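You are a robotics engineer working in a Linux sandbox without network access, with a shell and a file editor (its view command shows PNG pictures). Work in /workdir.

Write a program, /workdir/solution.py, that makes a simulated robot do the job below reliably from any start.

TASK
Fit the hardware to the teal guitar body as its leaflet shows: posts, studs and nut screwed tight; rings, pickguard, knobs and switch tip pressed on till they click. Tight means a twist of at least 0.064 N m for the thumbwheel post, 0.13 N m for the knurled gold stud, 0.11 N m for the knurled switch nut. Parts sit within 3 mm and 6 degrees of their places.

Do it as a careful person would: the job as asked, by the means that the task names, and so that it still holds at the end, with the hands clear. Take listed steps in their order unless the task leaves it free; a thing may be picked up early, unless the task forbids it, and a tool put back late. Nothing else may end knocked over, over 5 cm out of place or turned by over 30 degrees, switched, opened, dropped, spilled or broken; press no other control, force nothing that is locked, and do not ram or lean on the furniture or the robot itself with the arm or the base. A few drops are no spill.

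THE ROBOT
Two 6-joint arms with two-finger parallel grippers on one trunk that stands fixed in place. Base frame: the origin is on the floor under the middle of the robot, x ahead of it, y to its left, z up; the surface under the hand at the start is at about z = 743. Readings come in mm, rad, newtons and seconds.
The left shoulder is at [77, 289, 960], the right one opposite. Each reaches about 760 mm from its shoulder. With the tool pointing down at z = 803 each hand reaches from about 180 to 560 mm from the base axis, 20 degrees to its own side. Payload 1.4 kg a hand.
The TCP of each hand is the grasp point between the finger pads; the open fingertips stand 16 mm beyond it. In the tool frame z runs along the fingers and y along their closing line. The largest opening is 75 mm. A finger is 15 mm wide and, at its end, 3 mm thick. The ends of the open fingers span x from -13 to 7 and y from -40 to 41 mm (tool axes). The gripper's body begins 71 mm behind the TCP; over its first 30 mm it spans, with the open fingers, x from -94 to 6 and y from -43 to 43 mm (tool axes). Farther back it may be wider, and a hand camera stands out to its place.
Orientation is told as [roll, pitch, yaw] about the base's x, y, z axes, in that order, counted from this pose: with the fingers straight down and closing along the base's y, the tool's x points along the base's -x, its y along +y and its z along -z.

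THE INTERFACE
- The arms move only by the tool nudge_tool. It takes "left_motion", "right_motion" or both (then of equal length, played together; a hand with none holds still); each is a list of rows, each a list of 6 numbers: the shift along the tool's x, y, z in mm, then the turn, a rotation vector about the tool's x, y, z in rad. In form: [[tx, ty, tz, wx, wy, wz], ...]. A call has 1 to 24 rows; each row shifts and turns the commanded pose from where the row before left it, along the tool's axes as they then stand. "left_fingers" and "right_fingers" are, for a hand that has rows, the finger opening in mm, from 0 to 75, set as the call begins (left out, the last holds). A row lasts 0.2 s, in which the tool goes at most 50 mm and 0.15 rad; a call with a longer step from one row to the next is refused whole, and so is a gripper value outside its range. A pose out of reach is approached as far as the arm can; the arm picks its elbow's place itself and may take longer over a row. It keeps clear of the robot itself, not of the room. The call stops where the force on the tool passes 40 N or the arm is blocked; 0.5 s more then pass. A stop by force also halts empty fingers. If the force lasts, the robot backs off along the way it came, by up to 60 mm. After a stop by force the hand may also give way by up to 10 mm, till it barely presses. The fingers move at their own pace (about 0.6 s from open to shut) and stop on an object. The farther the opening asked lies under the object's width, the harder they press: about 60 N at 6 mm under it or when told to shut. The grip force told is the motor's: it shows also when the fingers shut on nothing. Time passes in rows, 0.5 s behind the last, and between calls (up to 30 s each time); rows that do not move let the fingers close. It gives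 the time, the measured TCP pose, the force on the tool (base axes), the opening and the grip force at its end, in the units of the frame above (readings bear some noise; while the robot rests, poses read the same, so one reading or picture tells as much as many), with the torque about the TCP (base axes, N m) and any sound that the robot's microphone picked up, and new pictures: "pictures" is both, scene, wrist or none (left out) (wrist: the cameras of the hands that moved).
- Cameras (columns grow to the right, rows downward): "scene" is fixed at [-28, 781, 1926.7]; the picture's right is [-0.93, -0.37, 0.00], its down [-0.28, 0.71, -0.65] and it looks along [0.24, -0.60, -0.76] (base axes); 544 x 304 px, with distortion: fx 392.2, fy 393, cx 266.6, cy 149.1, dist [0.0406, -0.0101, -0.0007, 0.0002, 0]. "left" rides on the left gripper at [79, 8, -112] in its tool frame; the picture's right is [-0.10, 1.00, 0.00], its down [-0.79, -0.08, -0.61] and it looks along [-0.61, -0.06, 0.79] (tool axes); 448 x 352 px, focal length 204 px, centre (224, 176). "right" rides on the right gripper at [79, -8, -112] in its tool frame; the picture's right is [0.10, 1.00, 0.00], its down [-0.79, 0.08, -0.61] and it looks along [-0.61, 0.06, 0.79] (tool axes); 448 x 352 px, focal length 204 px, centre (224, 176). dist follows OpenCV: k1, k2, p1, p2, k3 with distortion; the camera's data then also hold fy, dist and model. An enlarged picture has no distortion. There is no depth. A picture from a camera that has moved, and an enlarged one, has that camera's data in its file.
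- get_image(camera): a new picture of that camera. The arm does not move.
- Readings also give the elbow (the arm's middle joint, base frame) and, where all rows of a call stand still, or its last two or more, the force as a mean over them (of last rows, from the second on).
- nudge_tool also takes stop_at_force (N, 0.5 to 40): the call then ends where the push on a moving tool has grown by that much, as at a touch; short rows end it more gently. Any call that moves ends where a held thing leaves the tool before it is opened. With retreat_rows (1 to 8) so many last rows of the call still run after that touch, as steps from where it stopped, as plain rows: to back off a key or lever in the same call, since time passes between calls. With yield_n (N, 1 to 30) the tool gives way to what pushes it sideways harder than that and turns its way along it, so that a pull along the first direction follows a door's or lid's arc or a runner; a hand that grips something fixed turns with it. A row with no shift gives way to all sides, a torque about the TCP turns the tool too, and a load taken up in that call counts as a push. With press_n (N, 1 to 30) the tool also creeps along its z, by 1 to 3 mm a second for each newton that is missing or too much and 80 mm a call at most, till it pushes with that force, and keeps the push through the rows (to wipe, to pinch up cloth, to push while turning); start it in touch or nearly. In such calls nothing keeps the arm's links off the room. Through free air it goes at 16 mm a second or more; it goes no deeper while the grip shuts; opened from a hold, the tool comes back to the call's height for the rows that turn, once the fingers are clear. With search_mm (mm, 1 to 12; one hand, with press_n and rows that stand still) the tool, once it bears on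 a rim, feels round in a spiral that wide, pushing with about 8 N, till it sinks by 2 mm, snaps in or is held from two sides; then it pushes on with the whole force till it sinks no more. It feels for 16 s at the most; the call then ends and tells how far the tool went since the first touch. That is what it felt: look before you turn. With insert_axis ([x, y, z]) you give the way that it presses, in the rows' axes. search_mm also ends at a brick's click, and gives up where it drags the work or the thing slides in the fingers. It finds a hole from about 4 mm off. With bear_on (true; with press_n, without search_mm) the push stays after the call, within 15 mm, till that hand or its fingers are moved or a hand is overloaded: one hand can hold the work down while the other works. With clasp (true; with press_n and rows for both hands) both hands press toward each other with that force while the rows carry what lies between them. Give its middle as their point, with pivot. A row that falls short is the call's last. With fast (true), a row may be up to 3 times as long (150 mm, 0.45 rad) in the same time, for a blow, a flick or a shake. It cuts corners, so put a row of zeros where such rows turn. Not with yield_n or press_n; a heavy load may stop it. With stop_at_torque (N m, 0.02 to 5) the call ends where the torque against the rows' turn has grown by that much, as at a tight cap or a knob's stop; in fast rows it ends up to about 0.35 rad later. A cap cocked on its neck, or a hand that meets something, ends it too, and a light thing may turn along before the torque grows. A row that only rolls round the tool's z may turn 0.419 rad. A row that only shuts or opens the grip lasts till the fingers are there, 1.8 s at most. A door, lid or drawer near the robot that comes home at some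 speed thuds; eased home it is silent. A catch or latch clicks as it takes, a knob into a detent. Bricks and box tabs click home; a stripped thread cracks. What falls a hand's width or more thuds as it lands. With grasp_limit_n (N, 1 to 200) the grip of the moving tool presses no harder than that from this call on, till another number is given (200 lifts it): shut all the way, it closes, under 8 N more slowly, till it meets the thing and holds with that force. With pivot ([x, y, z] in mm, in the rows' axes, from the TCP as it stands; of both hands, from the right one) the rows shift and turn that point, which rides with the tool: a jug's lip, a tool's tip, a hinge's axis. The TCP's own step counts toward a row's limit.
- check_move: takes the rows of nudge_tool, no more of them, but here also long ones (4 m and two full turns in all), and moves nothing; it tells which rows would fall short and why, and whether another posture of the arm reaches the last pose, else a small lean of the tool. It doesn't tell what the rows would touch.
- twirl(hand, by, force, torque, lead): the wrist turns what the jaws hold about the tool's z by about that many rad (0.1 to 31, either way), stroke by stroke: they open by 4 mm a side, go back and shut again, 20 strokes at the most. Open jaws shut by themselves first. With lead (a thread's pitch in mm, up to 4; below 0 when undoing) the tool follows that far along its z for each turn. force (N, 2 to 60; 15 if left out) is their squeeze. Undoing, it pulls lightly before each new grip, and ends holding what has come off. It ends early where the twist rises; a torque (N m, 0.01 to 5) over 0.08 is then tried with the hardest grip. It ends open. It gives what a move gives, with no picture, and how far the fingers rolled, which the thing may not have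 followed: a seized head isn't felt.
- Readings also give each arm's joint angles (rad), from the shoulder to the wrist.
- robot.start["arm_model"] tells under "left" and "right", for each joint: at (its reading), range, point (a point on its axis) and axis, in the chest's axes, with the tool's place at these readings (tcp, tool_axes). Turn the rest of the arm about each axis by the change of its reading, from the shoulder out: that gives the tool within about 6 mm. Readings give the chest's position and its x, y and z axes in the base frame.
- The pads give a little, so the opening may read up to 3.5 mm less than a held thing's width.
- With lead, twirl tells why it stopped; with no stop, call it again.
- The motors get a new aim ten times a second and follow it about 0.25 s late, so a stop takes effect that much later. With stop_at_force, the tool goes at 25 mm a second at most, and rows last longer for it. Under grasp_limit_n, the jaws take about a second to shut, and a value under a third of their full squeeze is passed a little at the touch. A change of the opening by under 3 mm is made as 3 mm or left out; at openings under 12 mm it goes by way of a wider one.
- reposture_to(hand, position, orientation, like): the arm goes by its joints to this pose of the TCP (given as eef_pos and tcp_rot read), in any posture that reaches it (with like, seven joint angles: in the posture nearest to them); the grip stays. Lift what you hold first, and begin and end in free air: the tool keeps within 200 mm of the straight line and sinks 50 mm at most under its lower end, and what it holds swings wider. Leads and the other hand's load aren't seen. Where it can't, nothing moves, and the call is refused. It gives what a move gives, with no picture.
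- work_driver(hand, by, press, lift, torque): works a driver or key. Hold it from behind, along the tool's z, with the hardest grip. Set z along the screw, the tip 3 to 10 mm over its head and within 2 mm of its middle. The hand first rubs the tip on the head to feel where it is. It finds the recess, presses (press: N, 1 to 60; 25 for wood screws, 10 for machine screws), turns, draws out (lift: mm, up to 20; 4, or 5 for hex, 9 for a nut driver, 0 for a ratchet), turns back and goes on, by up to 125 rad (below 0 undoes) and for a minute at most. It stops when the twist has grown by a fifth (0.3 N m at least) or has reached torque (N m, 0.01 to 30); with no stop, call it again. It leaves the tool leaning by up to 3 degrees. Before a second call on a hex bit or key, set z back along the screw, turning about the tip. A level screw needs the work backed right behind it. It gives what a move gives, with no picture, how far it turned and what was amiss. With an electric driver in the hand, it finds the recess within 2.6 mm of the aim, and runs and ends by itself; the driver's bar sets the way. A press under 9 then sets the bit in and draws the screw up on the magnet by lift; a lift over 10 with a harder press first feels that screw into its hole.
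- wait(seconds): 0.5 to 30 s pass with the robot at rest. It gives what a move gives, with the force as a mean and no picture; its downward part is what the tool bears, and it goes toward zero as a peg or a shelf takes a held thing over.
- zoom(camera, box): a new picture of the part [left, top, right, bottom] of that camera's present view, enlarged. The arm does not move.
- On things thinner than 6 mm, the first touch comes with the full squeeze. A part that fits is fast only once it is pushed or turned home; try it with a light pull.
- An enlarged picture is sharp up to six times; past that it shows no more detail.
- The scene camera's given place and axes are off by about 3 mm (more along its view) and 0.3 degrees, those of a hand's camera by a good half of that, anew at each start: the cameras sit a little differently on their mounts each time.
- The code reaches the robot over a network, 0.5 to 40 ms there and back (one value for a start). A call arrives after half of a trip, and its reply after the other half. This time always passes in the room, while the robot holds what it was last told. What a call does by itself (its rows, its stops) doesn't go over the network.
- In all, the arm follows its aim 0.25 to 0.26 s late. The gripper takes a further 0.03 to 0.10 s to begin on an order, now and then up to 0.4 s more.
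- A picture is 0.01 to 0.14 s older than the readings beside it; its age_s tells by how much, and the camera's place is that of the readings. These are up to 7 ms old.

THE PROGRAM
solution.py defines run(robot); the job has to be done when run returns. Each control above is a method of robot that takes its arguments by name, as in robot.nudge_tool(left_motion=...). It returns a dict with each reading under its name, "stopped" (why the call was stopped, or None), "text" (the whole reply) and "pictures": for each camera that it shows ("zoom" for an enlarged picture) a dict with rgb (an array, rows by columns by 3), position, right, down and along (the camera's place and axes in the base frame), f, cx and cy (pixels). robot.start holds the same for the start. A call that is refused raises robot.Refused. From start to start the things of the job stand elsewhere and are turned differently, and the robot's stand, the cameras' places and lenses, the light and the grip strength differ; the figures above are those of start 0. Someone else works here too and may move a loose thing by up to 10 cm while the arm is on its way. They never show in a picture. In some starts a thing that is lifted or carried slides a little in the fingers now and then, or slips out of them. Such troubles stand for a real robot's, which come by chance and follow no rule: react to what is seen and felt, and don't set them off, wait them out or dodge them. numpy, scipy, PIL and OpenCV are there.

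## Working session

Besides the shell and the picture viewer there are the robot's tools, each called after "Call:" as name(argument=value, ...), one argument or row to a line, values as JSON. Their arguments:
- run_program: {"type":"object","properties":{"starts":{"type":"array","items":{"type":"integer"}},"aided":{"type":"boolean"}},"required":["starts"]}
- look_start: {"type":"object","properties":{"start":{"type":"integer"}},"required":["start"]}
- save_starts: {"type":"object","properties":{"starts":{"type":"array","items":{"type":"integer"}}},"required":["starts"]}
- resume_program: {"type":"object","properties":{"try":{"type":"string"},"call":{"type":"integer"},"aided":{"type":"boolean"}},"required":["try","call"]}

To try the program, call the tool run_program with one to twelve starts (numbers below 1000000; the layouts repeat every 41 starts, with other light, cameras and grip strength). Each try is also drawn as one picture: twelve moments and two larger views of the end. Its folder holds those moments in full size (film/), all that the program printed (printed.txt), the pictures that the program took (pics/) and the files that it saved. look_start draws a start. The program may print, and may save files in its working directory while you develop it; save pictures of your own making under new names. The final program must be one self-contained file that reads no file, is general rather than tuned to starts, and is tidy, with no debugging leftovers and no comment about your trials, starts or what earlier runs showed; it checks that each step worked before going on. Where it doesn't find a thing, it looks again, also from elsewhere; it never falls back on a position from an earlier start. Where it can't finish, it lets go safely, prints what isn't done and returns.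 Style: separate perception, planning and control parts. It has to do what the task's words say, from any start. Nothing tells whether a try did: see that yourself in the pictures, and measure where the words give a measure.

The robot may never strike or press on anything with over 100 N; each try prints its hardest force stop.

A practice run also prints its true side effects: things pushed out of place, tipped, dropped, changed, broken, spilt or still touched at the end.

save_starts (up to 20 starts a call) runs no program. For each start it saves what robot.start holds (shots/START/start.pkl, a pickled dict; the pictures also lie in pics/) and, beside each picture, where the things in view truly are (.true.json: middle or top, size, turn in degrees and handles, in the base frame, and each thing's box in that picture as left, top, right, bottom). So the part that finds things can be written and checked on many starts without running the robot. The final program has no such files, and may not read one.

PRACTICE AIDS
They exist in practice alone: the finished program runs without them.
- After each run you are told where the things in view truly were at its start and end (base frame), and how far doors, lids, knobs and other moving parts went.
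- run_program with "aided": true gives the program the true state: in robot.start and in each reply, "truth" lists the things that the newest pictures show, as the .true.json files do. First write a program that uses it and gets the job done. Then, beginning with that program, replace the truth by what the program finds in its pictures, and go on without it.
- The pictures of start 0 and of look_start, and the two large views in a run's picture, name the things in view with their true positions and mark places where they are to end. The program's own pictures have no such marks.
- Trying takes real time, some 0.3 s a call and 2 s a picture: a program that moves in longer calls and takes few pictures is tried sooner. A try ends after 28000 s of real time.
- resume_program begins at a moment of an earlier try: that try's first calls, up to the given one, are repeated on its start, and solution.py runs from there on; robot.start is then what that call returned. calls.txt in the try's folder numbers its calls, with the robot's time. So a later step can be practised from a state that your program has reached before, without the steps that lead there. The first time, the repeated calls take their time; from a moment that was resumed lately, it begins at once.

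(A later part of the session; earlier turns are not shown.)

```bash
cd /workdir && cat src/90_job* src/40_bench* src/45_closeup*
```

```text
# =====================================================================================================
# THE JOB: the leaflet's steps, each checked and, if need be, tried again
# =====================================================================================================

ATTEMPTS = 8


def lies_on(upper, lower):
    """Whether a loose part rests on another."""
    if upper is lower or upper.pose is None or upper.seat is not None or upper.middle[2] < lower.middle[2] - 2:
        return False
    outlines = [cv2.convexHull(np.float32(apply(part.pose, part.kind.shape.corners)[:, :2])) for part in (upper, lower)]
    return cv2.intersectConvexConvex(*outlines)[0] > 25 and (lean(upper.pose) > lean(lower.pose) + 0.1
                                                             or upper.middle[2] > lower.middle[2] + 2)


class Fitter:
    def __init__(self, robot):
        self.robot = Robot(robot)
        self.surveyor = Surveyor(self.robot)
        self.done, self.in_hand = 0, None

    @property
    def bench(self):
        return self.robot.bench

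    def work(self):
        self.surveyor.calibrate()
        self.surveyor.look_over()
        for kind, seat in STEPS:
            self.do_step(kind, seat)
            self.done += 1

    def do_step(self, kind, seat):
        failures = {part: 0 for part in self.bench.parts if part.kind is kind and part.seat is None}
        for _ in range(ATTEMPTS):
            part = min(failures, key=lambda each: self.reluctance(each, seat) + 1000 * (failures[each] // 3))
            try:
                return self.fit_part(part, seat)
            except Trouble as trouble:
                print(f"Trying again: {trouble}.")
                say('TROUBLE', trouble, [(f.name, f.lineno) for f in __import__('traceback').extract_tb(trouble.__traceback__)][1:])  #D
                failures[part] += 1
                self.recover()
        raise Trouble(f"a {kind.name} could not be fitted")

    def reluctance(self, part, seat):
        """Of parts that are alike, the one that is in the seat already comes first, then one that lies free and near."""
        if part.pose is None:
            return 900
        distance = length(part.middle - origin(self.bench.body @ seat))
        return -np.inf if distance < 25 else distance + 400 * any(lies_on(other, part) for other in self.bench.parts)

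    def in_seat(self, part, seat, height):
        """Whether a part is on its seat's axis, upright, and not higher over it than it should be."""
        offset = inverse(self.bench.body @ seat) @ part.pose
        askew = abs(wrap(heading(offset), 2 * np.pi / part.kind.folds)) if part.kind.folds else 0
        return length(offset[:2, 3]) < 2.5 and -3 < offset[2, 3] < height + 2.5 and lean(offset) < 0.1 and askew < 0.09

    def fit_part(self, part, seat):
        kind, bench, self.in_hand = part.kind, self.bench, part
        if part.pose is None:
            self.surveyor.look_for(part)
        if length(part.middle - origin(bench.body @ seat)) < 25:
            Hand(self.robot, self.surveyor.face(part.middle, 230), part).look(seat, 4)
        if not part.fast and (kind.clicks or not self.in_seat(part, seat, kind.rest)):
            hand = self.fetch(part, seat)
            turned = hand.bring(seat)
            try:
                hand.insert(turned)
            finally:
                part.fast = kind.clicks and hand.arm.clicked
            hand.let_go()
            hand.look(turned, 2)
        if kind.torque and self.in_seat(part, seat, kind.rest + 2 * part.fast):
            sweep = best_sweep(self.robot.arms, (0, 0.1, 0.2, 0.3, 0.45), bench, part)
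            hand, part.fast = Hand(self.robot, sweep.arm, part), True
            say('sweep', sweep.arm.side, sweep.tilt, sweep.first - sweep.last)  #D
            hand.screw(seat, sweep)
            hand.look(seat, 2)
        if not self.in_seat(part, seat, 0):
            raise Trouble(f"the {kind.name} is not seated")
        bench.record_fitted(part, seat)

    def fetch(self, part, seat):
        """Get a part into a hand that can fit it or, with no seat given, only out of the way."""
        for other in self.bench.parts:
            if seat is not None and lies_on(other, part):
                self.fetch(other, None)
        for _ in range(7):
            move = self.approach(part, seat)
            if move is None:
                Hand(self.robot, self.robot.nearest(part.middle), part).draw_nearer()
                self.surveyor.look_for(part)
                continue
            hand = Hand(self.robot, move.arm, part)
            hand.take(move.grasp, move.width)
            if not move.last:
                hand.put_down(move.target)
            if move.last or seat is None:
                return hand
        raise Trouble(f"the {part.kind.name} does not get to its place")

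    def approach(self, part, seat):
        """Plan a part's next move and go there, till what is seen from close by bears the plan out."""
        self.in_hand, before = part, None
        for _ in range(3):
            move = next_move(self.bench, self.robot.arms, part, None if seat is None else self.bench.body @ seat)
            if move is None or (before is not None and move.like(before)):
                break
            Hand(self.robot, move.arm, part).approach(move.grasp)
            before = move
        return move

    def free_hands(self):
        """Put down or let go of whatever is held, and lift the hands clear."""
        for arm in self.robot.arms:
            hand = arm.held and Hand(self.robot, arm, arm.held)
            if hand and not hand.part.fast and not arm.empty:
                with suppress(Trouble):
                    arm.relax(3)
                    hand.rise(35, 5)
                    hand.put_down(spare_place(self.bench, arm))
            with suppress(Trouble):
                if arm.held:
                    hand.let_go()
                elif arm.tool[2, 3] < BODY_LEVEL + 60:
                    arm.relax(3, opening=arm.opening + 8)
                    arm.glide(within_reach(arm, arm.tool, 40), 8)

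    def recover(self):
        self.free_hands()
        with suppress(Trouble):
            self.surveyor.look_at_body()
            self.surveyor.check_on(self.in_hand)

    def stand_clear(self):
        self.free_hands()
        for arm in self.robot.arms:
            with suppress(Trouble):
                self.robot.park(arm)


def run(robot):
    fitter = Fitter(robot)
    try:
        fitter.work()
        print("All the hardware is fitted.")
    except Trouble as trouble:
        print(f"Stopping: {trouble}.")
        print("Not done:", ", ".join(kind.name for kind, _ in STEPS[fitter.done:]))
    fitter.stand_clear()
# =====================================================================================================
# PERCEPTION 4: what lies where on the bench, and how high things stand there
# =====================================================================================================

CELL, GRID_CORNER, GRID_SIZE = 2.0, np.array([-60.0, -860.0]), np.array([500, 880])
GRID = GRID_CORNER + CELL * np.dstack(np.meshgrid(*map(np.arange, GRID_SIZE), indexing="ij"))
RACK_HEIGHT, CLUTTER_HEIGHT, TALL = 13.5, 28.0, 600.0
STAND_SLOPE = 2.0     # the leaflets' stands, behind the body and to its left, lean back
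MAT = oblong(470, 340, x=-38)
TRUNK_FRONT, TRUNK_TOP = 105.0, 930.0


def cells(points):
    index = np.clip(np.rint((points[..., :2] - GRID_CORNER) / CELL), 0, GRID_SIZE - 1).astype(np.int32)
    return index[..., 0], index[..., 1]


def disc(radius):
    return cv2.getStructuringElement(cv2.MORPH_ELLIPSE, (2 * round(radius / CELL) + 1,) * 2)


def footprint(outline):
    return cv2.fillPoly(np.zeros(GRID_SIZE, np.uint8), [np.stack(cells(outline)[::-1], 1)], 1) > 0


def grown(mask, radius):
    return cv2.distanceTransform(np.uint8(~mask), cv2.DIST_L2, 5) * CELL <= radius


def shrunk(mask, radius):
    return ~grown(~mask, radius)


class Relief:
    """Heights on the grid."""

    def __init__(self, heights, solids=()):
        heights = np.float32(heights).copy()
        for solid in solids:
            corners = np.stack(cells(solid.corners)[::-1], 1)
            low, high = corners.min(0), corners.max(0) + 1
            window = heights[low[1]:high[1], low[0]:high[0]]
            top = cv2.fillConvexPoly(np.zeros_like(window), cv2.convexHull(corners - low), solid.corners[:, 2].max())
            np.maximum(window, top, out=window)
        self.maps = {0: heights}

    def widened(self, margin):
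        if margin not in self.maps:
            self.maps[margin] = cv2.dilate(self.maps[0], disc(margin))
        return self.maps[margin]

    def clearance(self, points, margin):
        """How high a set of points is over everything within a margin of them."""
        return (points[..., 2] - self.widened(margin)[cells(points)]).min(-1)


class Part:
    """One piece of hardware. It has no pose while it is not known where it is, and a seat once it is fitted."""

    def __init__(self, kind, pose=None):
        self.kind, self.pose, self.seat = kind, pose, None
        self.fast = False    # clicked on or in its thread: not to be pulled at

    @property
    def middle(self):
        return apply(self.pose, self.kind.shape.middle)

    @property
    def solids(self):
        return [] if self.pose is None else self.kind.shape.placed(self.pose)


def overlap(a, b):
    """Whether two parts or finds cannot both be where they seem to be."""
    small, large = sorted((a, b), key=lambda thing: thing.kind.shape.radius)
    if large.kind is RING and small.kind.shape.radius < 25:
        return False
    outline = cv2.convexHull(np.float32(apply(large.pose, large.kind.shape.corners)[:, :2]))[:, 0]
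    return inside(outline, small.middle) > -2


def assign(parts, finds, least):
    """Give parts the poses of the finds that suit them best, taken all together."""
    places = []
    for find in sorted(finds, key=lambda f: -f.merit - 0.003 * f.kind.shape.radius):
        place = next((place for place in places if overlap(place[0], find)), None)
        if place is None:
            places.append([find])
        elif find.kind.shape.radius > 0.6 * place[0].kind.shape.radius:
            place.append(find)
    options = [[[find for find in place if find.kind is part.kind] for place in places] for part in parts]
    scores = np.array([[sum(w * find.merit for w, find in zip((1, 0.1), fitting)) for fitting in row] for row in options])
    for row, column in zip(*linear_sum_assignment(np.maximum(scores.reshape(len(parts), -1), least), maximize=True)):
        if scores[row, column] > least:
            parts[row].pose = options[row][column][0].pose
            say('  assigned', parts[row].kind.name, scores[row, column], parts[row].middle, lean(parts[row].pose))  #D


class Bench:
    """All that is known of the workplace."""

    def __init__(self, body):
        self.body, self.table = body, body[2, 3] - BODY_HEIGHT
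        self.parts = [Part(kind) for kind, _ in STEPS]
        self.mistaken = []
        self.seen, self.green, self.covered = np.zeros((3, *GRID_SIZE), bool)
        self.ground = np.full(GRID_SIZE, self.table + CLUTTER_HEIGHT)
        self.guitar = Shape().add(BODY, np.eye(4))

    @property
    def missing(self):
        return [part for part in self.parts if part.pose is None]

    def solids(self, without=None):
        return [solid for part in self.parts if part is not without for solid in part.solids]

    def around(self, part, place, radius=70):
        """The solids near a place, other than a part's own."""
        solids = self.solids(part) + BODY.placed(self.body) + [BODY_SLAB.moved(self.body)]
        return [solid for solid in solids if length(solid.middle - place) < radius + solid.radius]

    def beside(self, part):
        """The solids near a part that rise above its foot."""
        foot = apply(part.pose, part.kind.shape.corners)[:, 2].min()
        return [s for s in self.around(part, part.middle, part.kind.shape.radius + 12) if s.corners[:, 2].max() > foot + 2.5]

    def on_body(self, outline):
        return apply(self.body, np.c_[outline, np.zeros(len(outline))])

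    def move_body(self, pose):
        self.body = pose
        for part in self.parts:
            if part.seat is not None:
                part.pose = pose @ part.seat

    def record_fitted(self, part, seat):
        """A part that is fast becomes a landmark on the body; one with some play only hides what is behind it."""
        part.seat, part.pose = seat, self.body @ seat
        if part.kind.torque or part.kind.clicks:
            self.guitar.add(part.kind.shape, seat)
        else:
            self.guitar.solids += part.kind.shape.placed(seat)

    def take_stock(self, pictures, least=0.5, on_body=False):
        """Look for the missing parts: first standing as they should, then lying any way."""
        top = footprint(self.on_body(body_rim()))
        areas = [(self.table, ~top & (GRID[..., 0] > 150) & (GRID[..., 0] < 830))] + [(self.body[2, 3], top)] * on_body
        finds = []
        for toppled, enough in ((False, 0.72), (True, least)):
            kinds = list(dict.fromkeys(part.kind for part in self.missing))
            if not kinds:
                return
            for picture, (level, area) in product(pictures, areas):
                finds += search(kinds, picture, level, lambda points, area=area: area[cells(points)], self.solids(), toppled)
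            assign(self.missing, [find for find in finds if self.is_news(find)], enough)

    def is_news(self, find):
        """Whether a find is more than a part that is known, or something that has been mistaken for one before."""
        known = [part for part in self.parts if part.pose is not None] + [p for p in self.mistaken if p.kind is find.kind]
        return not any(overlap(find, part) for part in known)

    def chart(self, pictures):
        """Work out the heights of everything but the guitar and its parts, from where the table is not bare."""
        points = np.dstack([GRID, np.full(GRID_SIZE, self.table)])
        for picture in pictures:
            pixels = np.clip(picture.project(points), -1e4, 1e4) / 4
            seen = picture.shows(points) & (sample(picture.clear, pixels) > 0.5)
            green = sample(np.float32(Palette(picture)(picture.pyramid[2])[..., GREEN]), pixels) > 0.3
            self.seen |= seen
            self.green |= seen & green
            self.covered |= seen & ~green & (sample(picture.clear_of(self.solids()), pixels) > 0.5)
        mat = footprint(self.on_body(MAT))
        bare = grown(shrunk(self.green, 4), 4) | mat
        tall = grown(shrunk(~bare, 48), 64) & ~bare
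        near, far = cells(np.array([[150, 0], [340, 0]]))[0]
        table_begins = near + (~tall[near:far]).argmax(0)
        before_table = (np.arange(GRID_SIZE[0])[:, None] < table_begins) & (~tall[near:far]).any(0)
        things = grown(shrunk(self.covered & ~bare & ~tall, 3), 3)
        _, labels, boxes, _ = cv2.connectedComponentsWithStats(np.uint8(grown(things, 10)))
        heights = np.where(boxes[:, 2:4].max(1) * CELL > 160, RACK_HEIGHT, CLUTTER_HEIGHT)[labels]
        set_back = GRID[..., 0] - np.maximum.accumulate(np.where(tall, -TALL, GRID[..., 0]))
        leaning = np.where(GRID[..., 1] > self.body[1, 3] - 250, np.minimum(CLUTTER_HEIGHT + STAND_SLOPE * set_back, TALL), TALL)
        self.ground = self.table + np.select([before_table, tall, things], [0, leaning, heights], 0)

    def relief(self, without=None):
        heights = np.where(footprint(self.on_body(body_rim())), self.body[2, 3], self.ground)
        heights = np.maximum(heights, np.where(GRID[..., 0] < TRUNK_FRONT, TRUNK_TOP, 0))
        return Relief(heights, BODY.placed(self.body) + self.solids(without))

    def free_spots(self, part):
        """Places, some way apart, on the table or the body's top where a part can be put down with room round it."""
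        heights = self.relief(part).widened(0)
        top = footprint(self.on_body(body_rim())) & ~footprint(self.on_body(oblong(330, 96, x=5)))
        flat = (self.green & (heights < self.table + 0.5)) | (shrunk(top, 4) & (heights < self.body[2, 3] + 0.5))
        room = cv2.distanceTransform(np.uint8(flat), cv2.DIST_L2, 5) * CELL - part.kind.shape.radius
        room = np.where((GRID[..., 0] < 620) & (np.abs(GRID[..., 1]) < 620), np.minimum(room, 30), 0)
        spots = []
        while room.max() > 6:
            cell = np.unravel_index(room.argmax(), room.shape)
            spots.append(np.r_[GRID[cell], heights[cell]])
            cv2.circle(room, (int(cell[1]), int(cell[0])), int(55 / CELL), 0, -1)
        return spots
# =====================================================================================================
# PERCEPTION 5: close looks with a hand's camera
# =====================================================================================================

def sight_part(arm, bench, part, reach, least=0.45):
    """Look at a loose part that may be reach (mm) from where it is thought to be; return the picture."""
    kind, far = part.kind, reach > 6
    picture = arm.picture_of(apply(part.pose, kind.shape.corners), reach + 8)
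    screens = bench.around(part, part.middle)
    guesses = variations(kind, part.pose, (0.06,) * far)
    find = locate(kind, guesses, picture, Palette(picture), reach, (4, 0.05) if far else (1.5, 0.03), screens)
    say('  part', reach, 'sup', find.support, 'hue', find.hue, 'merit', find.merit, 'moved', find.middle - part.middle, 'lean', lean(find.pose), 'foot', find.pose[2, 3] - bench.table)  #D
    keep('part', picture, kind=kind.name, pose=find.pose, guess=part.pose, tool=arm.tool, reach=reach)  #D
    if find.merit < least:
        raise Lost(f"the {kind.name} is not where it was")
    part.pose = settled(kind, find.pose)
    return picture


def settled(kind, pose):
    """A pose that leans by no more than the pictures can tell, set upright."""
    middle = apply(pose, kind.shape.middle)
    return turn_about(middle, swing(pose[:3, 2], Z)) @ pose if lean(pose) * kind.shape.radius < 1.0 else pose


def sight_grip(arm, loose=0.5, screens=()):
    """Measure how the held part sits in the fingers, where it may have slid or turned; return the picture."""
    kind, tool = arm.held.kind, arm.tool
    if arm.empty:
        raise Lost(f"the {kind.name} has slipped out of the fingers")
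    picture = arm.picture_of(apply(tool @ arm.grip, kind.shape.corners), 7)
    axes = np.kron(np.eye(2), tool[:3, :3])
    prior = axes @ np.diag((loose * np.array([1, 0.6, 1, 0.015, 0.05, 0.015])) ** -2) @ axes.T
    per_mm = picture.f / 145
    reaches = [round(reach * per_mm) for reach in (3, 1.6, 0.9) if reach < 2 * loose] + [4, 3]
    sighting = fit(kind.shape, tool @ arm.grip, [picture], screens, prior, reaches)
    if sighting.support < 0.75:
        turns = [Y * angle for angle in np.arange(-4, 5) * 0.12] + [Z * angle for angle in (-0.36, -0.24, -0.12, 0.12, 0.24, 0.36)]
        guesses = [tool @ turn_about(PAD, vector) @ arm.grip for vector in turns]
        slid = locate(kind, guesses, picture, Palette(picture), 9, prior * (loose / 4) ** 2, screens, 3)
        slid = fit(kind.shape, slid.pose, [picture], screens, prior, reaches)
        say('  slid?', sighting.support, slid.support)  #D
        if slid.support > sighting.support + 0.08:
            sighting = slid
    say('  grip', 'sup', sighting.support, 'change', six(inverse(arm.grip) @ inverse(tool) @ sighting.pose), 'y', apply(inverse(tool) @ sighting.pose, kind.shape.middle))  #D
    keep('grip', picture, kind=kind.name, pose=sighting.pose, guess=tool @ arm.grip, tool=tool)  #D
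    if sighting.support < 0.25:
        raise Trouble(f"it is not clear how the {kind.name} sits in the fingers")
    arm.grip, arm.held.pose = inverse(tool) @ sighting.pose, sighting.pose
    return picture


def sight_body(arm, bench, place, loose, close=(), screens=()):
    """Measure the body's pose round a place on it."""
    picture = arm.picture_of(apply(bench.body, [place]), 75)
    guess = bench.body
    if loose > 2:
        guess = EdgeField(picture, 150 / picture.f).slide(bench.guitar, guess, screens, 3 * loose)[1]
    level = turn_about(apply(guess, place), swing(guess[:3, 2], Z)) @ guess
    sighting = fit(bench.guitar, guess, [picture], screens, (loose, (0.006, 0.006, 0.02)), (9, 5, 3), level, place)
    if close:
        sighting = fit(bench.guitar, sighting.pose, [picture, *close], screens, (loose, (0.006, 0.006, 0.02)), (3,), level, place)
    say('  body', 'sup', sighting.support, 'moved', apply(sighting.pose, place) - apply(bench.body, place), np.degrees(rotvec(sighting.pose @ inverse(level))), 'sd', sighting.spread[:3])  #D
    keep('body', picture, pose=sighting.pose, guess=guess, tool=arm.tool)  #D
    if sighting.support < 0.35:
        raise Trouble("the body is not where it was")
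    bench.move_body(sighting.pose)
```

```bash
cd /workdir && cat src/30_fitting* src/35_colours* src/37_parts*
```

```text
# =====================================================================================================
# PERCEPTION 1: fitting known shapes to the edges in pictures
# =====================================================================================================

CONTRAST = np.array([[0.25, 0.3, 0.15], [1.1, -1.1, 0.0], [0.4, 0.4, -0.8]], np.float32)


def tones_of(rgb):
    """Logarithmic brightness and hue, in which an edge is as strong in shade as in light."""
    return np.log(rgb + 40) @ CONTRAST.T


def sample(image, pixels):
    """Bilinear look-up at picture coordinates, in which a pixel's middle lies at a half."""
    grid = (np.asarray(pixels, np.float32) - 0.5).reshape(len(pixels), -1, 2)
    values = cv2.remap(image, grid, None, cv2.INTER_LINEAR, borderMode=cv2.BORDER_REPLICATE)
    return values.reshape(pixels.shape[:-1] + image.shape[2:])


class Picture:
    """A picture with its camera; the camera's x is the picture's right, its y down and its z the view."""

    def __init__(self, rgb, f, centre, camera, hand=()):
        self.rgb, self.f, self.centre, self.camera, self.hand = rgb, f, np.asarray(centre, float), camera, list(hand)
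        self.size = np.array(rgb.shape[1::-1])
        self.eye = origin(camera)

    @cached_property
    def smooth(self):
        return cv2.GaussianBlur(self.rgb.astype(np.float32), (0, 0), 0.7)

    @cached_property
    def tones(self):
        return tones_of(self.smooth)

    @cached_property
    def pyramid(self):
        return [cv2.resize(self.rgb, None, fx=0.5 ** k, fy=0.5 ** k, interpolation=cv2.INTER_AREA) for k in range(4)]

    @cached_property
    def clear(self):
        return self.clear_of(self.hand)

    def clear_of(self, solids):
        """Where the solids are not, at a quarter of the size."""
        mask = np.ones(self.size[::-1] // 4, np.float32)
        for solid in solids:
            if self.depth(solid.middle) > 0:
                cv2.fillConvexPoly(mask, cv2.convexHull(np.int32(np.clip(self.project(solid.corners) / 4, -3e3, 3e3))), 0)
        return cv2.erode(mask, None, iterations=1 + int(self.f / 200))

    def depth(self, points):
        return (points - self.eye) @ self.camera[:3, 2]

    def project(self, points):
        local = (points - self.eye) @ self.camera[:3, :3]
        return self.centre + self.f * local[..., :2] / np.maximum(local[..., 2:], 1e-3)

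    def rays(self, pixels):
        flat = (np.asarray(pixels, float) - self.centre) / self.f
        return flat @ self.camera[:3, :2].T + self.camera[:3, 2]

    def on_level(self, pixels, z):
        rays = self.rays(pixels)
        return self.eye + rays * (z - self.eye[2]) / np.minimum(rays[..., 2:], -1e-3)

    def shows(self, points, margin=3):
        pixels = self.project(points)
        return ((pixels > margin) & (pixels < self.size - margin)).all(-1)

    def restaged(self, camera, middle, half, per_px):
        """What a camera in the same place, turned another way, shows of so many mm round a point."""
        size = 2 * np.int32(np.ones(2) * half / per_px)
        local = apply(inverse(camera), middle)
        view = Picture(np.zeros((*size[::-1], 0)), local[2] / per_px, size / 2 - local[:2] / per_px, camera, self.hand)
        points = self.eye + view.rays(np.dstack(np.meshgrid(*[np.arange(n) + 0.5 for n in size])))
        pixels = np.clip(self.project(points), -1e4, 1e4)
        level = int(np.clip(np.log2(self.f / max(self.depth(middle), 50) * per_px) + 0.3, 0, 3))
        view.rgb = sample(self.pyramid[level], pixels / 2 ** level)
        view.filled = self.shows(points, 0) & (sample(self.clear, pixels / 4) > 0.5)
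        return view

    def from_above(self, middle, half, per_px):
        return self.restaged(shift(self.eye) @ np.diag([1.0, -1, -1, 1]), middle, half, per_px)

    def toward(self, middle, half, per_px):
        camera = turn_about(self.eye, swing(self.camera[:3, 2], middle - self.eye)) @ self.camera
        return self.restaged(camera, middle, half, per_px)

    def across(self, points, tangents):
        """Where edge points lie in the picture, and the directions across the edges there."""
        pixels = self.project(points)
        return pixels, unit(self.project(points + 0.1 * tangents) - pixels) @ [[0, -1], [1, 0]]


def pieced_together(whole, tiles):
    """One picture from enlarged parts of a view, each brought to the exposure of the whole."""
    zoom = tiles[0].f / whole.f
    low = max((tile.size[1] - tile.centre[1]) / zoom for tile in tiles) + whole.centre[1]
    size = int(whole.size[0] * zoom) // 8 * 8, int(low * zoom) // 8 * 8
    canvas = cv2.resize(whole.rgb, None, fx=zoom, fy=zoom)[:size[1], :size[0]].copy()
    for tile in tiles:
        scale = zoom * whole.f / tile.f
        place = np.c_[scale * np.eye(2), zoom * whole.centre - scale * tile.centre + (scale - 1) / 2]
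        under = cv2.warpAffine(canvas, place, tuple(tile.size.tolist()), flags=cv2.WARP_INVERSE_MAP)
        gain = np.median((under[::6, ::6] + 1.0) / (tile.rgb[::6, ::6] + 1.0), axis=(0, 1))
        cv2.warpAffine(np.uint8(np.clip(tile.rgb * gain, 0, 255)), place, size, canvas, borderMode=cv2.BORDER_TRANSPARENT)
    return Picture(canvas, zoom * whole.f, zoom * whole.centre, whole.camera, whole.hand)


class Sighting:
    """A fitted pose, the share of its outline that the pictures confirm, and how much of it was in view (mm)."""

    def __init__(self, pose, support=0.0, seen=0.0, spread=None):
        self.pose, self.support, self.seen = pose, support, seen
        self.spread = np.full(6, np.inf) if spread is None else spread


def edge_candidates(picture, pixels, normals, reach):
    """Offsets and strengths of the strongest steps in tone along each normal."""
    steps = np.arange(-reach - 2, reach + 3, dtype=float)
    line = pixels[:, None] + steps[None, :, None] * normals[:, None]
    along = (normals @ [[0, 1], [-1, 0]])[:, None]
    left, middle, right = (sample(picture.smooth, line + k * along) for k in (-1.5, 0, 1.5))
    profile = (left + middle + right) / 3
    tones = tones_of(profile)
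    slope = np.linalg.norm((profile[:, 2:] - profile[:, :-2]) @ CONTRAST.T * [2.5, 1, 1], axis=2)
    contrast = np.linalg.norm(tones[:, 3:-1] - tones[:, 1:-3], axis=2)
    askew = np.linalg.norm(tones_of(right) - tones_of(left), axis=2)[:, 2:-2] / 1.5
    before, here, after = slope[:, :-2], slope[:, 1:-1], slope[:, 2:]
    strength = np.where((here >= before) & (here > after), np.maximum(contrast - askew, 0), 0)
    offset = steps[2:-2] + np.clip(0.5 * (before - after) / np.minimum(before - 2 * here + after, -1e-6), -0.5, 0.5)
    best = np.argsort(-strength, axis=1)[:, :4]
    return np.take_along_axis(offset, best, 1), np.take_along_axis(strength, best, 1)


class Matches:
    """The visible edge points of a shape, each with the picture edges found near it."""

    def __init__(self, shape, pose, pictures, screens, reach):
        parts = []
        for picture in pictures:
            points, tangents, sizes = shape.outline_from(pose, picture.eye, [*screens, *picture.hand], picture.shows)
            if len(points):
                pixels, normals = picture.across(points, tangents)
                scale = picture.f / picture.depth(points)
                axes = picture.camera[:3, :3]
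                slopes = (normals @ axes[:, :2].T - np.outer(((pixels - picture.centre) * normals).sum(1) / picture.f,
                                                             axes[:, 2])) * scale[:, None]
                span = np.linalg.norm(picture.project(points + sizes[:, None] * tangents) - pixels, axis=1)
                parts.append((points, slopes, np.minimum(span, 6), sizes, *edge_candidates(picture, pixels, normals, reach)))
        self.count = sum(len(p[0]) for p in parts)
        if self.count:
            self.points, self.slopes, self.span, self.sizes, self.offsets, strengths = map(np.concatenate, zip(*parts))
            self.trust = strengths ** 3 / (strengths ** 3 + 0.035 ** 3)
            self.appeal = self.trust * np.minimum(strengths, 0.3) ** 0.5

    def choose(self, moved, width):
        """For edge points moved so far across (px): the offsets of their likeliest edges, and how well those fit."""
        near = 1 / (1 + ((self.offsets - moved[:, None]) / width) ** 2) ** 2
        pick = np.arange(self.count), np.argmax(self.appeal * np.sqrt(near), axis=1)
        return self.offsets[pick], (self.trust * near)[pick]


def fit(shape, pose, pictures, screens=(), loose=(5.0, 0.1), reaches=(8, 4, 3), anchor=None, pivot=None):
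    """Refine a pose on the pictures' edges.

    loose tells how far the pose may be off the anchor (itself, unless given): mm and rad, as one figure
    each or per base axis, or else a 6 x 6 information matrix. Turns are about the pivot.
    """
    anchor = pose if anchor is None else anchor
    pivot = shape.middle if pivot is None else pivot
    prior = loose if len(loose) == 6 else np.diag(np.r_[np.ones(3) * loose[0], np.ones(3) * loose[1]] ** -2)
    for reach in reaches:
        matches = Matches(shape, pose, pictures, screens, reach)
        if matches.count < 8:
            return Sighting(pose)
        centre = apply(pose, pivot)
        jacobian = np.c_[matches.slopes, np.cross(matches.points - centre, matches.slopes)]
        astray = np.r_[centre - apply(anchor, pivot), rotvec(pose @ inverse(anchor))]
        step = np.zeros(6)
        for width in np.geomspace(reach, max(1.2, reach / 4), 5):
            offsets, weights = matches.choose(jacobian @ step, width)
            weighted = jacobian.T * weights * matches.span / 3
            information = weighted @ jacobian + prior
            step = np.linalg.solve(information, weighted @ offsets - prior @ astray)
        pose = shift(step[:3]) @ turn_about(centre, step[3:]) @ pose
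    support = np.average(matches.choose(jacobian @ step, 2.2)[1], weights=matches.span)
    return Sighting(pose, float(support), float(matches.sizes.sum()), np.sqrt(np.diag(np.linalg.inv(information))))


class EdgeField:
    """How much edge of each direction a picture has near each place, at a reduced scale."""

    def __init__(self, picture, scale):
        self.picture, self.scale = picture, min(scale, 1.0)
        tones = cv2.resize(picture.tones, None, fx=self.scale, fy=self.scale, interpolation=cv2.INTER_AREA)
        gx, gy = (cv2.Scharr(tones, cv2.CV_32F, *d, scale=1 / 16) for d in ((1, 0), (0, 1)))
        xx, xy, yy = (gx * gx).sum(2), (gx * gy).sum(2), (gy * gy).sum(2)
        power = xx + yy
        self.cos = (xx - yy) / (power + 0.07 ** 2)
        self.sin = 2 * xy / (power + 0.07 ** 2)

    def slide(self, shape, pose, screens, reach, colours=None):
        """Slide a shape across the view, by up to reach (mm), to where it matches best: (score, pose)."""
        picture, screens = self.picture, [*screens, *self.picture.hand]
        points, tangents, sizes = shape.outline_from(pose, picture.eye, screens, lambda p: picture.shows(p, -60))
        if len(points) < 8:
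            return -1.0, pose
        pick = np.searchsorted(np.cumsum(sizes), np.linspace(0, sizes.sum(), 152)[1:-1])
        pixels, normals = picture.across(points[pick], tangents[pick])
        per_mm = self.scale * picture.f / np.median(picture.depth(points))
        span = int(reach * per_mm) + 1
        score = (self.gather(self.cos, pixels, normals[:, 0] ** 2 - normals[:, 1] ** 2, span)
                 + self.gather(self.sin, pixels, 2 * normals[:, 0] * normals[:, 1], span)) / len(pick)
        if colours is not None:
            spots, kinds = shape.patches_from(pose, picture.eye, screens)
            for kind in set(kinds):
                chosen = spots[kinds == kind]
                score += 0.4 * self.gather(colours[..., kind], picture.project(chosen), np.ones(len(chosen)), span) / len(spots)
        offsets = (np.arange(-span, span + 1) / span) ** 2
        score -= 0.03 * (offsets[:, None] + offsets[None])
        row, column = np.unravel_index(np.argmax(score), score.shape)
        return float(score[row, column]), shift(picture.camera[:3, :2] @ [column - span, row - span] / per_mm) @ pose

    def gather(self, image, pixels, weights, span):
        pad = 2 * span + 1
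        padded = np.pad(image, pad)
        corner = np.clip(np.floor(pixels * self.scale).astype(int) + pad - span, 0, np.array(padded.shape[::-1]) - pad)
        windows = np.lib.stride_tricks.sliding_window_view(padded, (pad, pad))
        return np.tensordot(weights.astype(np.float32), windows[corner[:, 1], corner[:, 0]], 1)
# =====================================================================================================
# PERCEPTION 2: colours, and finding the body
# =====================================================================================================

def chroma(rgb):
    """Logarithms of red over green and of blue over green."""
    logs = np.log(np.asarray(rgb, np.float32) + 8)
    return logs[..., ::2] - logs[..., 1:2]


def match_body(pose, picture, reach):
    """Fit the body in one picture from a guess that may be off by reach (mm) and some degrees."""
    field = EdgeField(picture, 60 / picture.f)
    guesses = [field.slide(BODY, shift(Z * rise) @ pose @ turn(Z * yaw), (), reach)
               for yaw in (-0.05, 0, 0.05) for rise in (-12, 0, 12)]
    reaches = [max(3, round(r * picture.f / 400)) for r in (36, 24, 16, 8, 4, 3)]
    best = sorted(guesses, key=lambda guess: -guess[0])[:2]
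    return max((fit(BODY, guess, [picture], (), (30, 0.1), reaches) for _, guess in best), key=lambda s: s.support)


def find_body(picture):
    """Look for the body anywhere before the robot, turned any way."""
    view = picture.from_above(np.array([400, 0, BODY_LEVEL]), (600, 760), 5)
    hue = chroma(view.rgb)
    teal = np.where((hue[..., 0] < -0.4) & (hue[..., 1] > -0.08), 1, -0.5).astype(np.float32) * view.filled
    guesses = []
    for yaw in np.arange(0, 2 * np.pi, 0.07):
        rim = apply(turn(Z * yaw), np.c_[BODY_RIM, np.zeros(len(BODY_RIM))])[:, :2] * [1, -1]
        stencil = cv2.fillPoly(np.zeros((100, 100), np.float32), [np.int32(rim / 5 + 50)], 1)
        _, score, _, corner = cv2.minMaxLoc(cv2.matchTemplate(teal, stencil, cv2.TM_CCORR))
        guesses.append((score, yaw, view.on_level(np.add(corner, 50), BODY_LEVEL)))
    _, yaw, place = max(guesses, key=lambda guess: guess[0])
    return match_body(shift(place) @ turn(Z * yaw), picture, 30)


def fit_arms(views):
    """Find the errors in the joints' readings, and the body's pose, from views of the body.

    views holds, for each arm, pairs of read angles and the camera's pose in the body's frame.
    """
    arms = [arm for arm in views if views[arm]]
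    angles, camera = views[arms[0]][0]
    rough = upright(forward(arms[0].base, angles) @ arms[0].mount @ inverse(camera))
    rough[2, 3] = BODY_LEVEL
    expected = np.r_[100, 100, 1.5, 1, ([0.035] * 6 + [0.008] * 6 + [0.004]) * len(arms)]

    def unpack(x):
        x = x * expected
        return shift(x[:3]) @ rough @ turn(Z * x[3]), dict(zip(arms, x[4:].reshape(-1, 13)))

    def misfit(x):
        body, errors = unpack(x)
        rows = [x]
        for arm, error in errors.items():
            read, cameras = (np.array(column) for column in zip(*views[arm]))
            cameras[:, :3, 3] *= 1 + error[12]
            felt = forward(arm.base, read + error[:6] + error[6:12] * (read - USUAL_ANGLES))
            seen = body @ cameras @ inverse(arm.mount)
            turned = Rotation.from_matrix(seen[:, :3, :3] @ felt[:, :3, :3].transpose(0, 2, 1)).as_rotvec()
            rows += [(seen - felt)[:, :3, 3].ravel(), 200 * turned.ravel()]
        return np.concatenate(rows)

    return unpack(least_squares(misfit, np.zeros(len(expected)), loss="soft_l1", f_scale=3, x_scale="jac").x)


def fit_mount(picture, mount, opening):
    """The camera's true place on its hand, from where it sees the fingers."""
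    own = Picture(picture.rgb, picture.f, picture.centre, mount)
    sighting = fit(fingers_shape(opening), np.eye(4), [own], (), (2, 1e-4), (16, 10, 6, 4, 3), pivot=Z * 10)
    say('mount', sighting.support, origin(sighting.pose))  #D
    return inverse(sighting.pose) @ mount if sighting.support > 0.5 else mount
# =====================================================================================================
# PERCEPTION 3: finding the parts
# =====================================================================================================

# For each colour, its range in redness, blueness and brightness (logarithms, against the table's green).
COLOUR_RANGES = np.array([
    [(-0.08, 0.08), (-0.14, 0.09), (-1.5, 0.6)], [(0.20, 0.37), (-0.17, 0.07), (-0.3, 2)],
    [(0.33, 0.53), (-2.0, -0.42), (-1.3, 2)], [(0.54, 2.0), (-2.0, -0.35), (-1.3, 2)],
    [(0.15, 0.34), (0.04, 0.30), (-4, -0.45)], [(0.15, 0.33), (0.05, 0.30), (-0.1, 2)],
    [(-3, -0.12), (0.10, 2), (-2, 2)]], np.float32)
COLOUR_BLUR = np.array([0.05, 0.08, 0.25], np.float32)


class Palette:
    """Tells colours apart in one picture, whose cast and exposure it takes from the green table."""

    def __init__(self, picture):
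        shades = self.shades(picture.pyramid[2].reshape(-1, 3))
        green = (np.abs(shades[:, :2] + [0.2, 0.24]) < [0.11, 0.15]).all(1)
        usual = np.array([-0.18, -0.23, np.log(125)], np.float32)
        self.green = np.median(shades[green], axis=0) if green.mean() > 0.06 else usual

    @staticmethod
    def shades(rgb):
        return np.concatenate([chroma(rgb), np.log(np.float32(rgb[..., 1:2]) + 8)], -1)

    def __call__(self, rgb):
        """How well each pixel goes with each colour, from 0 to 1."""
        shades = (self.shades(rgb) - self.green)[..., None, :]
        beyond = (shades - np.clip(shades, COLOUR_RANGES[..., 0], COLOUR_RANGES[..., 1])) / COLOUR_BLUR
        likeness = np.exp(-(beyond ** 2).sum(-1))
        likeness[..., CREAM] = np.maximum(likeness[..., CREAM], 0.8 * (rgb[..., :2].min(-1) > 235))
        return likeness


class Find:
    """A part as seen in a picture; its merit tells how well both edges and colours agree."""

    def __init__(self, kind, sighting, picture, palette, screens=()):
        self.kind, self.pose, self.support, self.merit = kind, sighting.pose, sighting.support, 0.0
        self.middle = apply(self.pose, kind.shape.middle)
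        spots, colours = kind.shape.patches_from(self.pose, picture.eye, [*screens, *picture.hand])
        shown = picture.shows(spots)
        self.share = sighting.seen / max(kind.shape.outline_from(self.pose, picture.eye)[2].sum(), 1)
        self.hue = 0.6
        if shown.sum() > 2:
            likeness = palette(sample(picture.smooth, picture.project(spots[shown])))
            self.hue = likeness[np.arange(len(likeness)), colours[shown]].mean()
        self.merit = self.support * (0.55 + 0.45 * min(self.hue / 0.8, 1)) * min(0.5 + self.share / 1.6, 1)


def resting(kind, place, yaw=0.0, tipped=0.0):
    """The pose of a part that rests on a level surface, its middle over a place on it."""
    pose = turn(Z * yaw) @ turn(Y * tipped)
    return shift(place - np.r_[apply(pose, kind.shape.middle)[:2], apply(pose, kind.shape.corners)[:, 2].min()]) @ pose


def locate(kind, guesses, picture, palette, reach, loose, screens=(), tries=1):
    """The best fit of a part from guesses that may be off by reach (mm) across the view."""
    shape = kind.shape
    middle = apply(guesses[0], shape.middle)
    if picture.depth(middle) < 40:
        return Find(kind, Sighting(guesses[0]), picture, palette)
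    grain = 0.35 + shape.radius / 55
    coarse, fine = (picture.toward(middle, shape.radius + reach + 4, per_px) for per_px in (grain, grain / 2))
    field, colours = EdgeField(coarse, 1), palette(coarse.rgb)
    slid = sorted((field.slide(shape, guess, screens, reach, colours) for guess in guesses), key=lambda s: -s[0])
    finds = []
    for _, guess in slid[:tries]:
        sighting = fit(shape, guess, [fine], screens, loose, (6, 3, 2))
        if picture.f / picture.depth(middle) > 2.5 / grain:
            sharp = fit(shape, sighting.pose, [picture], screens, loose, (4, 3), anchor=guess)
            sighting.pose = sharp.pose
        finds.append(Find(kind, sighting, picture, palette, screens))
    return max(finds, key=lambda find: find.merit)


def variations(kind, pose, yaws=(), leans=()):
    """A pose, and others turned about the vertical or leaning all ways."""
    middle = apply(pose, kind.shape.middle)
    turns = [Z * yaw * sign for yaw in yaws for sign in (-1, 1) if kind.folds or lean(pose) > 0.2]
    turns += [np.r_[way, 0] for angle in leans for way in circle(angle, sides=8)]
    return [pose] + [turn_about(middle, vector) @ pose for vector in turns]


def stencil(kind, pose, per_px):
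    """A part's shadow from above as a filter that answers 1 to its colour within and none around."""
    size = 2 * int((kind.shape.radius + 8) / per_px) + 1
    mask = np.zeros((size, size), np.uint8)
    for solid in kind.shape.solids:
        corners = apply(pose, solid.corners)[:, :2] * [1, -1] / per_px + size // 2
        cv2.fillConvexPoly(mask, cv2.convexHull(np.int32(corners.round())), 1)
    rim = cv2.dilate(mask, None, iterations=3) - cv2.dilate(mask, None)
    return np.float32(mask / mask.sum() - 0.7 * rim / rim.sum())


def likely_places(kind, view, colours, allowed, level, tipped):
    """Poses at which the view from above has a patch of a part's colour and outline."""
    per_px = (view.eye[2] - level) / view.f
    paint = np.float32(colours[..., kind.colours].max(-1) * view.filled)
    steps = 1 if not (kind.folds or tipped) else 12 if not kind.folds else 32
    yaws = (np.arange(steps) * 2 * np.pi / steps)[:steps // (kind.folds or 1)]
    scores = np.array([cv2.filter2D(paint, -1, stencil(kind, resting(kind, 0 * Z, yaw, tipped), per_px)) for yaw in yaws])
    best, poses = np.float32(scores.max(0) * allowed), []
    rise = apply(resting(kind, 0 * Z, 0, tipped), kind.shape.middle)[2] * 1.2
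    while len(poses) < 6:
        _, score, _, (column, row) = cv2.minMaxLoc(best)
        if score < 0.27:
            break
        place = view.on_level([column + 0.5, row + 0.5], level + rise) - Z * rise
        poses.append(resting(kind, place, yaws[scores[:, row, column].argmax()], tipped))
        cv2.circle(best, (column, row), int(0.75 * kind.shape.radius / per_px + 3), 0, -1)
    return poses


def search(kinds, picture, level, wanted, screens=(), toppled=False):
    """All that looks like one of these parts on a level; wanted tells for places on it whether to look there."""
    palette = Palette(picture)
    corners = np.clip(picture.on_level([(0, 0), (1, 0), (0, 1), (1, 1)] * picture.size, level), [100, -900, 0], [950, 900, 2e3])
    view = picture.from_above((corners.min(0) + corners.max(0)) / 2, np.ptp(corners, axis=0)[:2] / 2 + 10, 2.0)
    colours = palette(view.rgb)
    allowed = view.filled & wanted(view.on_level(np.dstack(np.meshgrid(*map(np.arange, view.size))), level))
    finds = []
    for kind in kinds:
        for tipped in [0, *kind.lying] if toppled else [0]:
            for pose in likely_places(kind, view, colours, allowed, level, tipped):
                guesses = variations(kind, pose, (0.06, 0.12, 0.2) if kind.folds else (0.25, 0.5, np.pi / 2, np.pi),
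                                     (0.3, 0.6) if toppled and not tipped else ())
                if kind is PICKGUARD:
                    guesses += [shift(unit(picture.eye - origin(pose)) * 15) @ guess for guess in guesses]
                finds.append(locate(kind, guesses, picture, palette, 5 + kind.shape.radius / 6,
                                    ((6, 6, 2), 0.2 if toppled else (0.015, 0.015, 0.2)), screens, 1 + toppled))
    return [find for find in finds if find.merit > 0.45]
```

```bash
cd /workdir && cat dev/head.txt dev/lib.py dev/spy.py dev/steps.py dev/ed.py dev/m.sh dev/p.sh; cat solution.py | tail -8; ls runs | tail -20
```

```text
import sys; sys.path.insert(0,'/workdir/dev')
from spy import *
import traceback
def run(robot):
    robot=Spy(robot)
    try: work(robot)
    except Exception: say("".join(l for l in traceback.format_exc().splitlines(1) if not l.startswith("    ")))
    finally: robot.done()
import glob,sys,os
for _f in sorted(glob.glob(os.environ.get('SRC','/workdir/src')+'/*.py')):
    exec(compile(open(_f).read(),_f,'exec'),globals())
import pickle,time,json
np.set_printoptions(precision=2,suppress=True,linewidth=200)
cv2.setNumThreads(1)
def topic(p):
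    c=np.eye(4);c[:3,:3]=Rotation.from_matrix(np.stack([p['right'],p['down'],p['along']],1)).as_matrix();c[:3,3]=p['position']
    return Picture(p['rgb'],p['f'],(p['cx'],p['cy']),c)
def draw(pic,items,screens=(),k=1,crop=None,flip=True):
    im=cv2.resize(pic.rgb[...,::-1],None,fx=k,fy=k,interpolation=cv2.INTER_CUBIC)
    U=[]
    for n,(sh,pose) in enumerate(items):
        P,T,S=sh.outline_from(pose,pic.eye,[*screens,*pic.hand],pic.shows)
        if not len(P): continue
        a=pic.project(P-T*S[:,None]*.25)*k-.5;b=pic.project(P+T*S[:,None]*.25)*k-.5;U.append(a)
        for u,v in zip(a,b): cv2.line(im,tuple(map(int,u*16)),tuple(map(int,v*16)),[(0,0,255),(255,0,255),(255,0,0)][n%3],1,cv2.LINE_AA,4)
    if crop and U:
        c=(U[0].min(0)+U[0].max(0))/2;im=cv2.getRectSubPix(im,crop,(float(int(c[0])),float(int(c[1]))))
    return np.ascontiguousarray(im[::-1,::-1] if flip else im)
SPY=None
def say(*a):
    a=[round(float(x),2) if isinstance(x,(float,np.floating)) else x for x in a]
    SPY.say(*a) if SPY else print(*a)
def pack(p): return (cv2.imencode('.jpg',p.rgb[...,::-1],[1,97,cv2.IMWRITE_JPEG_SAMPLING_FACTOR,0x111111])[1],p.f,p.centre,p.camera,[s.corners for s in p.hand])
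def unpack(t): return Picture(np.ascontiguousarray(cv2.imdecode(t[0],1)[...,::-1]),*t[1:4],[Solid(c) for c in t[4]])
def keep(tag,p,**kw):
    if SPY: pickle.dump(dict(tag=tag,n=SPY.n,pic=pack(p),**kw),SPY.pics);SPY.pics.flush()
KINDS={k.name:k for k,_ in STEPS}
def six(T): return np.r_[origin(T),np.degrees(rotvec(T))]
job_run=run;del run
"""dev wrapper: logs calls and pictures of the run into its folder"""
import lib
from lib import *
class Spy:
    def __init__(s,robot):
        s._r=robot;s.start=robot.start;s.Refused=robot.Refused;s.n=0;s.T={};s.t0=time.time();s.last=robot.start;s.t=0;s.truth=robot.start.get('truth')
        s.out=open('notes.txt','w');s.calls=open('calls.pkl','wb');s.pics=open('pics.pkl','wb');s.np=0;lib.SPY=s
    def say(s,*a): print('[%d %.0fs]'%(s.n,s.t),*[round(x,2) if isinstance(x,float) else x for x in a],file=s.out,flush=True)
    def __getattr__(s,name):
        def call(**kw):
            t=time.time();s.n+=1
            try: r=getattr(s._r,name)(**kw)
            except s.Refused as e: s.say('REFUSED',name,e);raise
            dt=time.time()-t;e=s.T.setdefault(name,[0,0]);e[0]+=1;e[1]+=dt;s.last=r;s.t=r.get('t',s.t);s.truth=r.get('truth') or s.truth
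            pickle.dump((s.n,name,kw,dt,{k:v for k,v in r.items() if k not in('pictures','text')}),s.calls)
            odd={k:v for k,v in r.items() if not k.startswith(('left_','right_','chest')) and k not in('t','text','pictures','truth','taken') and 'joints allow' not in k and 'f, cx' not in k and v is not None}
            if odd and name!='check_move': s.say('   >>',name,odd)
            return r
        return call
    def done(s):
        s.say('real %.0f cpu %.0f'%(time.time()-s.t0,time.process_time()),{k:(v[0],round(v[1])) for k,v in s.T.items()});s.calls.close();s.pics.close()
def load(f):
    o=[];f=open(f,'rb')
    while 1:
        try:o.append(pickle.load(f))
        except Exception: return o

class _P(pickle.Pickler):
    def persistent_id(s,o): return 'robot' if isinstance(o,Spy) else o.name if isinstance(o,Kind) else None
def checkpoint(R,tag):
    _P(open(f'state_{lib.SPY.n}.pkl','wb')).dump(R);say('CHECKPOINT',tag,lib.SPY.n)
def restore(spy,run,n):
    class U(pickle.Unpickler):
        def persistent_load(s,i): return spy if i=='robot' else KINDS[i]
    R=U(open(f'/workdir/runs/{run}/state_{n}.pkl','rb')).load()
    if spy: spy.n=n
    return R
def truth(name): return [(t['centre'],t.get('tilt'),t.get('yaw'),t['foot_top_z']) for t in lib.SPY.truth or [] if name in t['name']]
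from spy import *
def steps(F,I):
    for i in I:
        kind,seat=STEPS[i];say('=====',i,kind.name)
        try: F.do_step(kind,seat)
        except Trouble as e: say('FAILED',e)
        except Exception:
            import traceback;say('CRASH',''.join(l for l in traceback.format_exc().splitlines(1) if not l.startswith('    ')));F.free_hands()
        checkpoint(F,'done %d'%i)
def begin(robot):
    F=Fitter(robot);F.surveyor.calibrate();F.surveyor.look_over();checkpoint(F,'surveyed');say('missing',[p.kind.name for p in F.bench.missing]);return F
ST=int(os.getcwd().split('start')[-1]) if 'start' in os.getcwd() else None
import glob
def sub(f,*pairs):
    p=glob.glob(f'/workdir/src/{f}*')[0] if '/' not in f else f;s=open(p).read()
    for a,b in zip(pairs[::2],pairs[1::2]):
        if isinstance(a,tuple):
            i=s.index(a[0]);j=s.index(a[1],i+1) if a[1] else len(s);s=s[:i]+b+s[j:]
        else:
            assert s.count(a)==1,(s.count(a),a);s=s.replace(a,b)
    open(p,'w').write(s)
#!/bin/bash
# m.sh run include-regex [from] [to] [width]
cat /workdir/runs/$1/notes.txt | awk -v a=${3:-0} -v b=${4:-99999} '{n=substr($1,2)+0; if(substr($1,1,1)=="[")m=n; if(m>=a&&m<=b)print}' | grep -E "$2" | sed -E 's/ +/ /g; s/\[ /[/g; s/([0-9]\.[0-9])[0-9]/\1/g; s/\.0\b//g' | cut -c1-${5:-150}
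#!/bin/bash
# p.sh run regex from to width (line numbers of printed.txt)
awk -v a=${3:-0} -v b=${4:-999999} 'NR>=a&&NR<=b{print NR" "$0}' /workdir/runs/$1/printed.txt | grep -E "$2" | sed -E 's/ +/ /g; s/\[ /[/g; s/([0-9]\.[0-9])[0-9]/\1/g; s/\.0\b//g'"; s/[(']//g; s/\),//g" | cut -c1-${5:-150}
            for n in range(10):
                e=W@L.miss(G,30*Z)
                if length(e)<1: break
                t=fewest_joints(W@jacobian_at(L.base,L.angles,apply(L.tool,30*Z)),e);b=L.motors;a=L.aim;L.step(t)
                log.append((x,y,far,t,b,a,L.motors,L.aim,L.trim.copy()))
            ns.append(n)
        say(x,y,far,L.motors,ns,L.trim.ravel()*1e3)
    pickle.dump(log,open('log.pkl','wb'))
021_start13
021_start16
021_start18
021_start19
021_start4
021_start5
022_start19
023_start19
024_start11
024_start16
024_start19
024_start2
024_start3
024_start4
024_start9
025_start2
026_start2
027_start2
028_start19
028_start2
```

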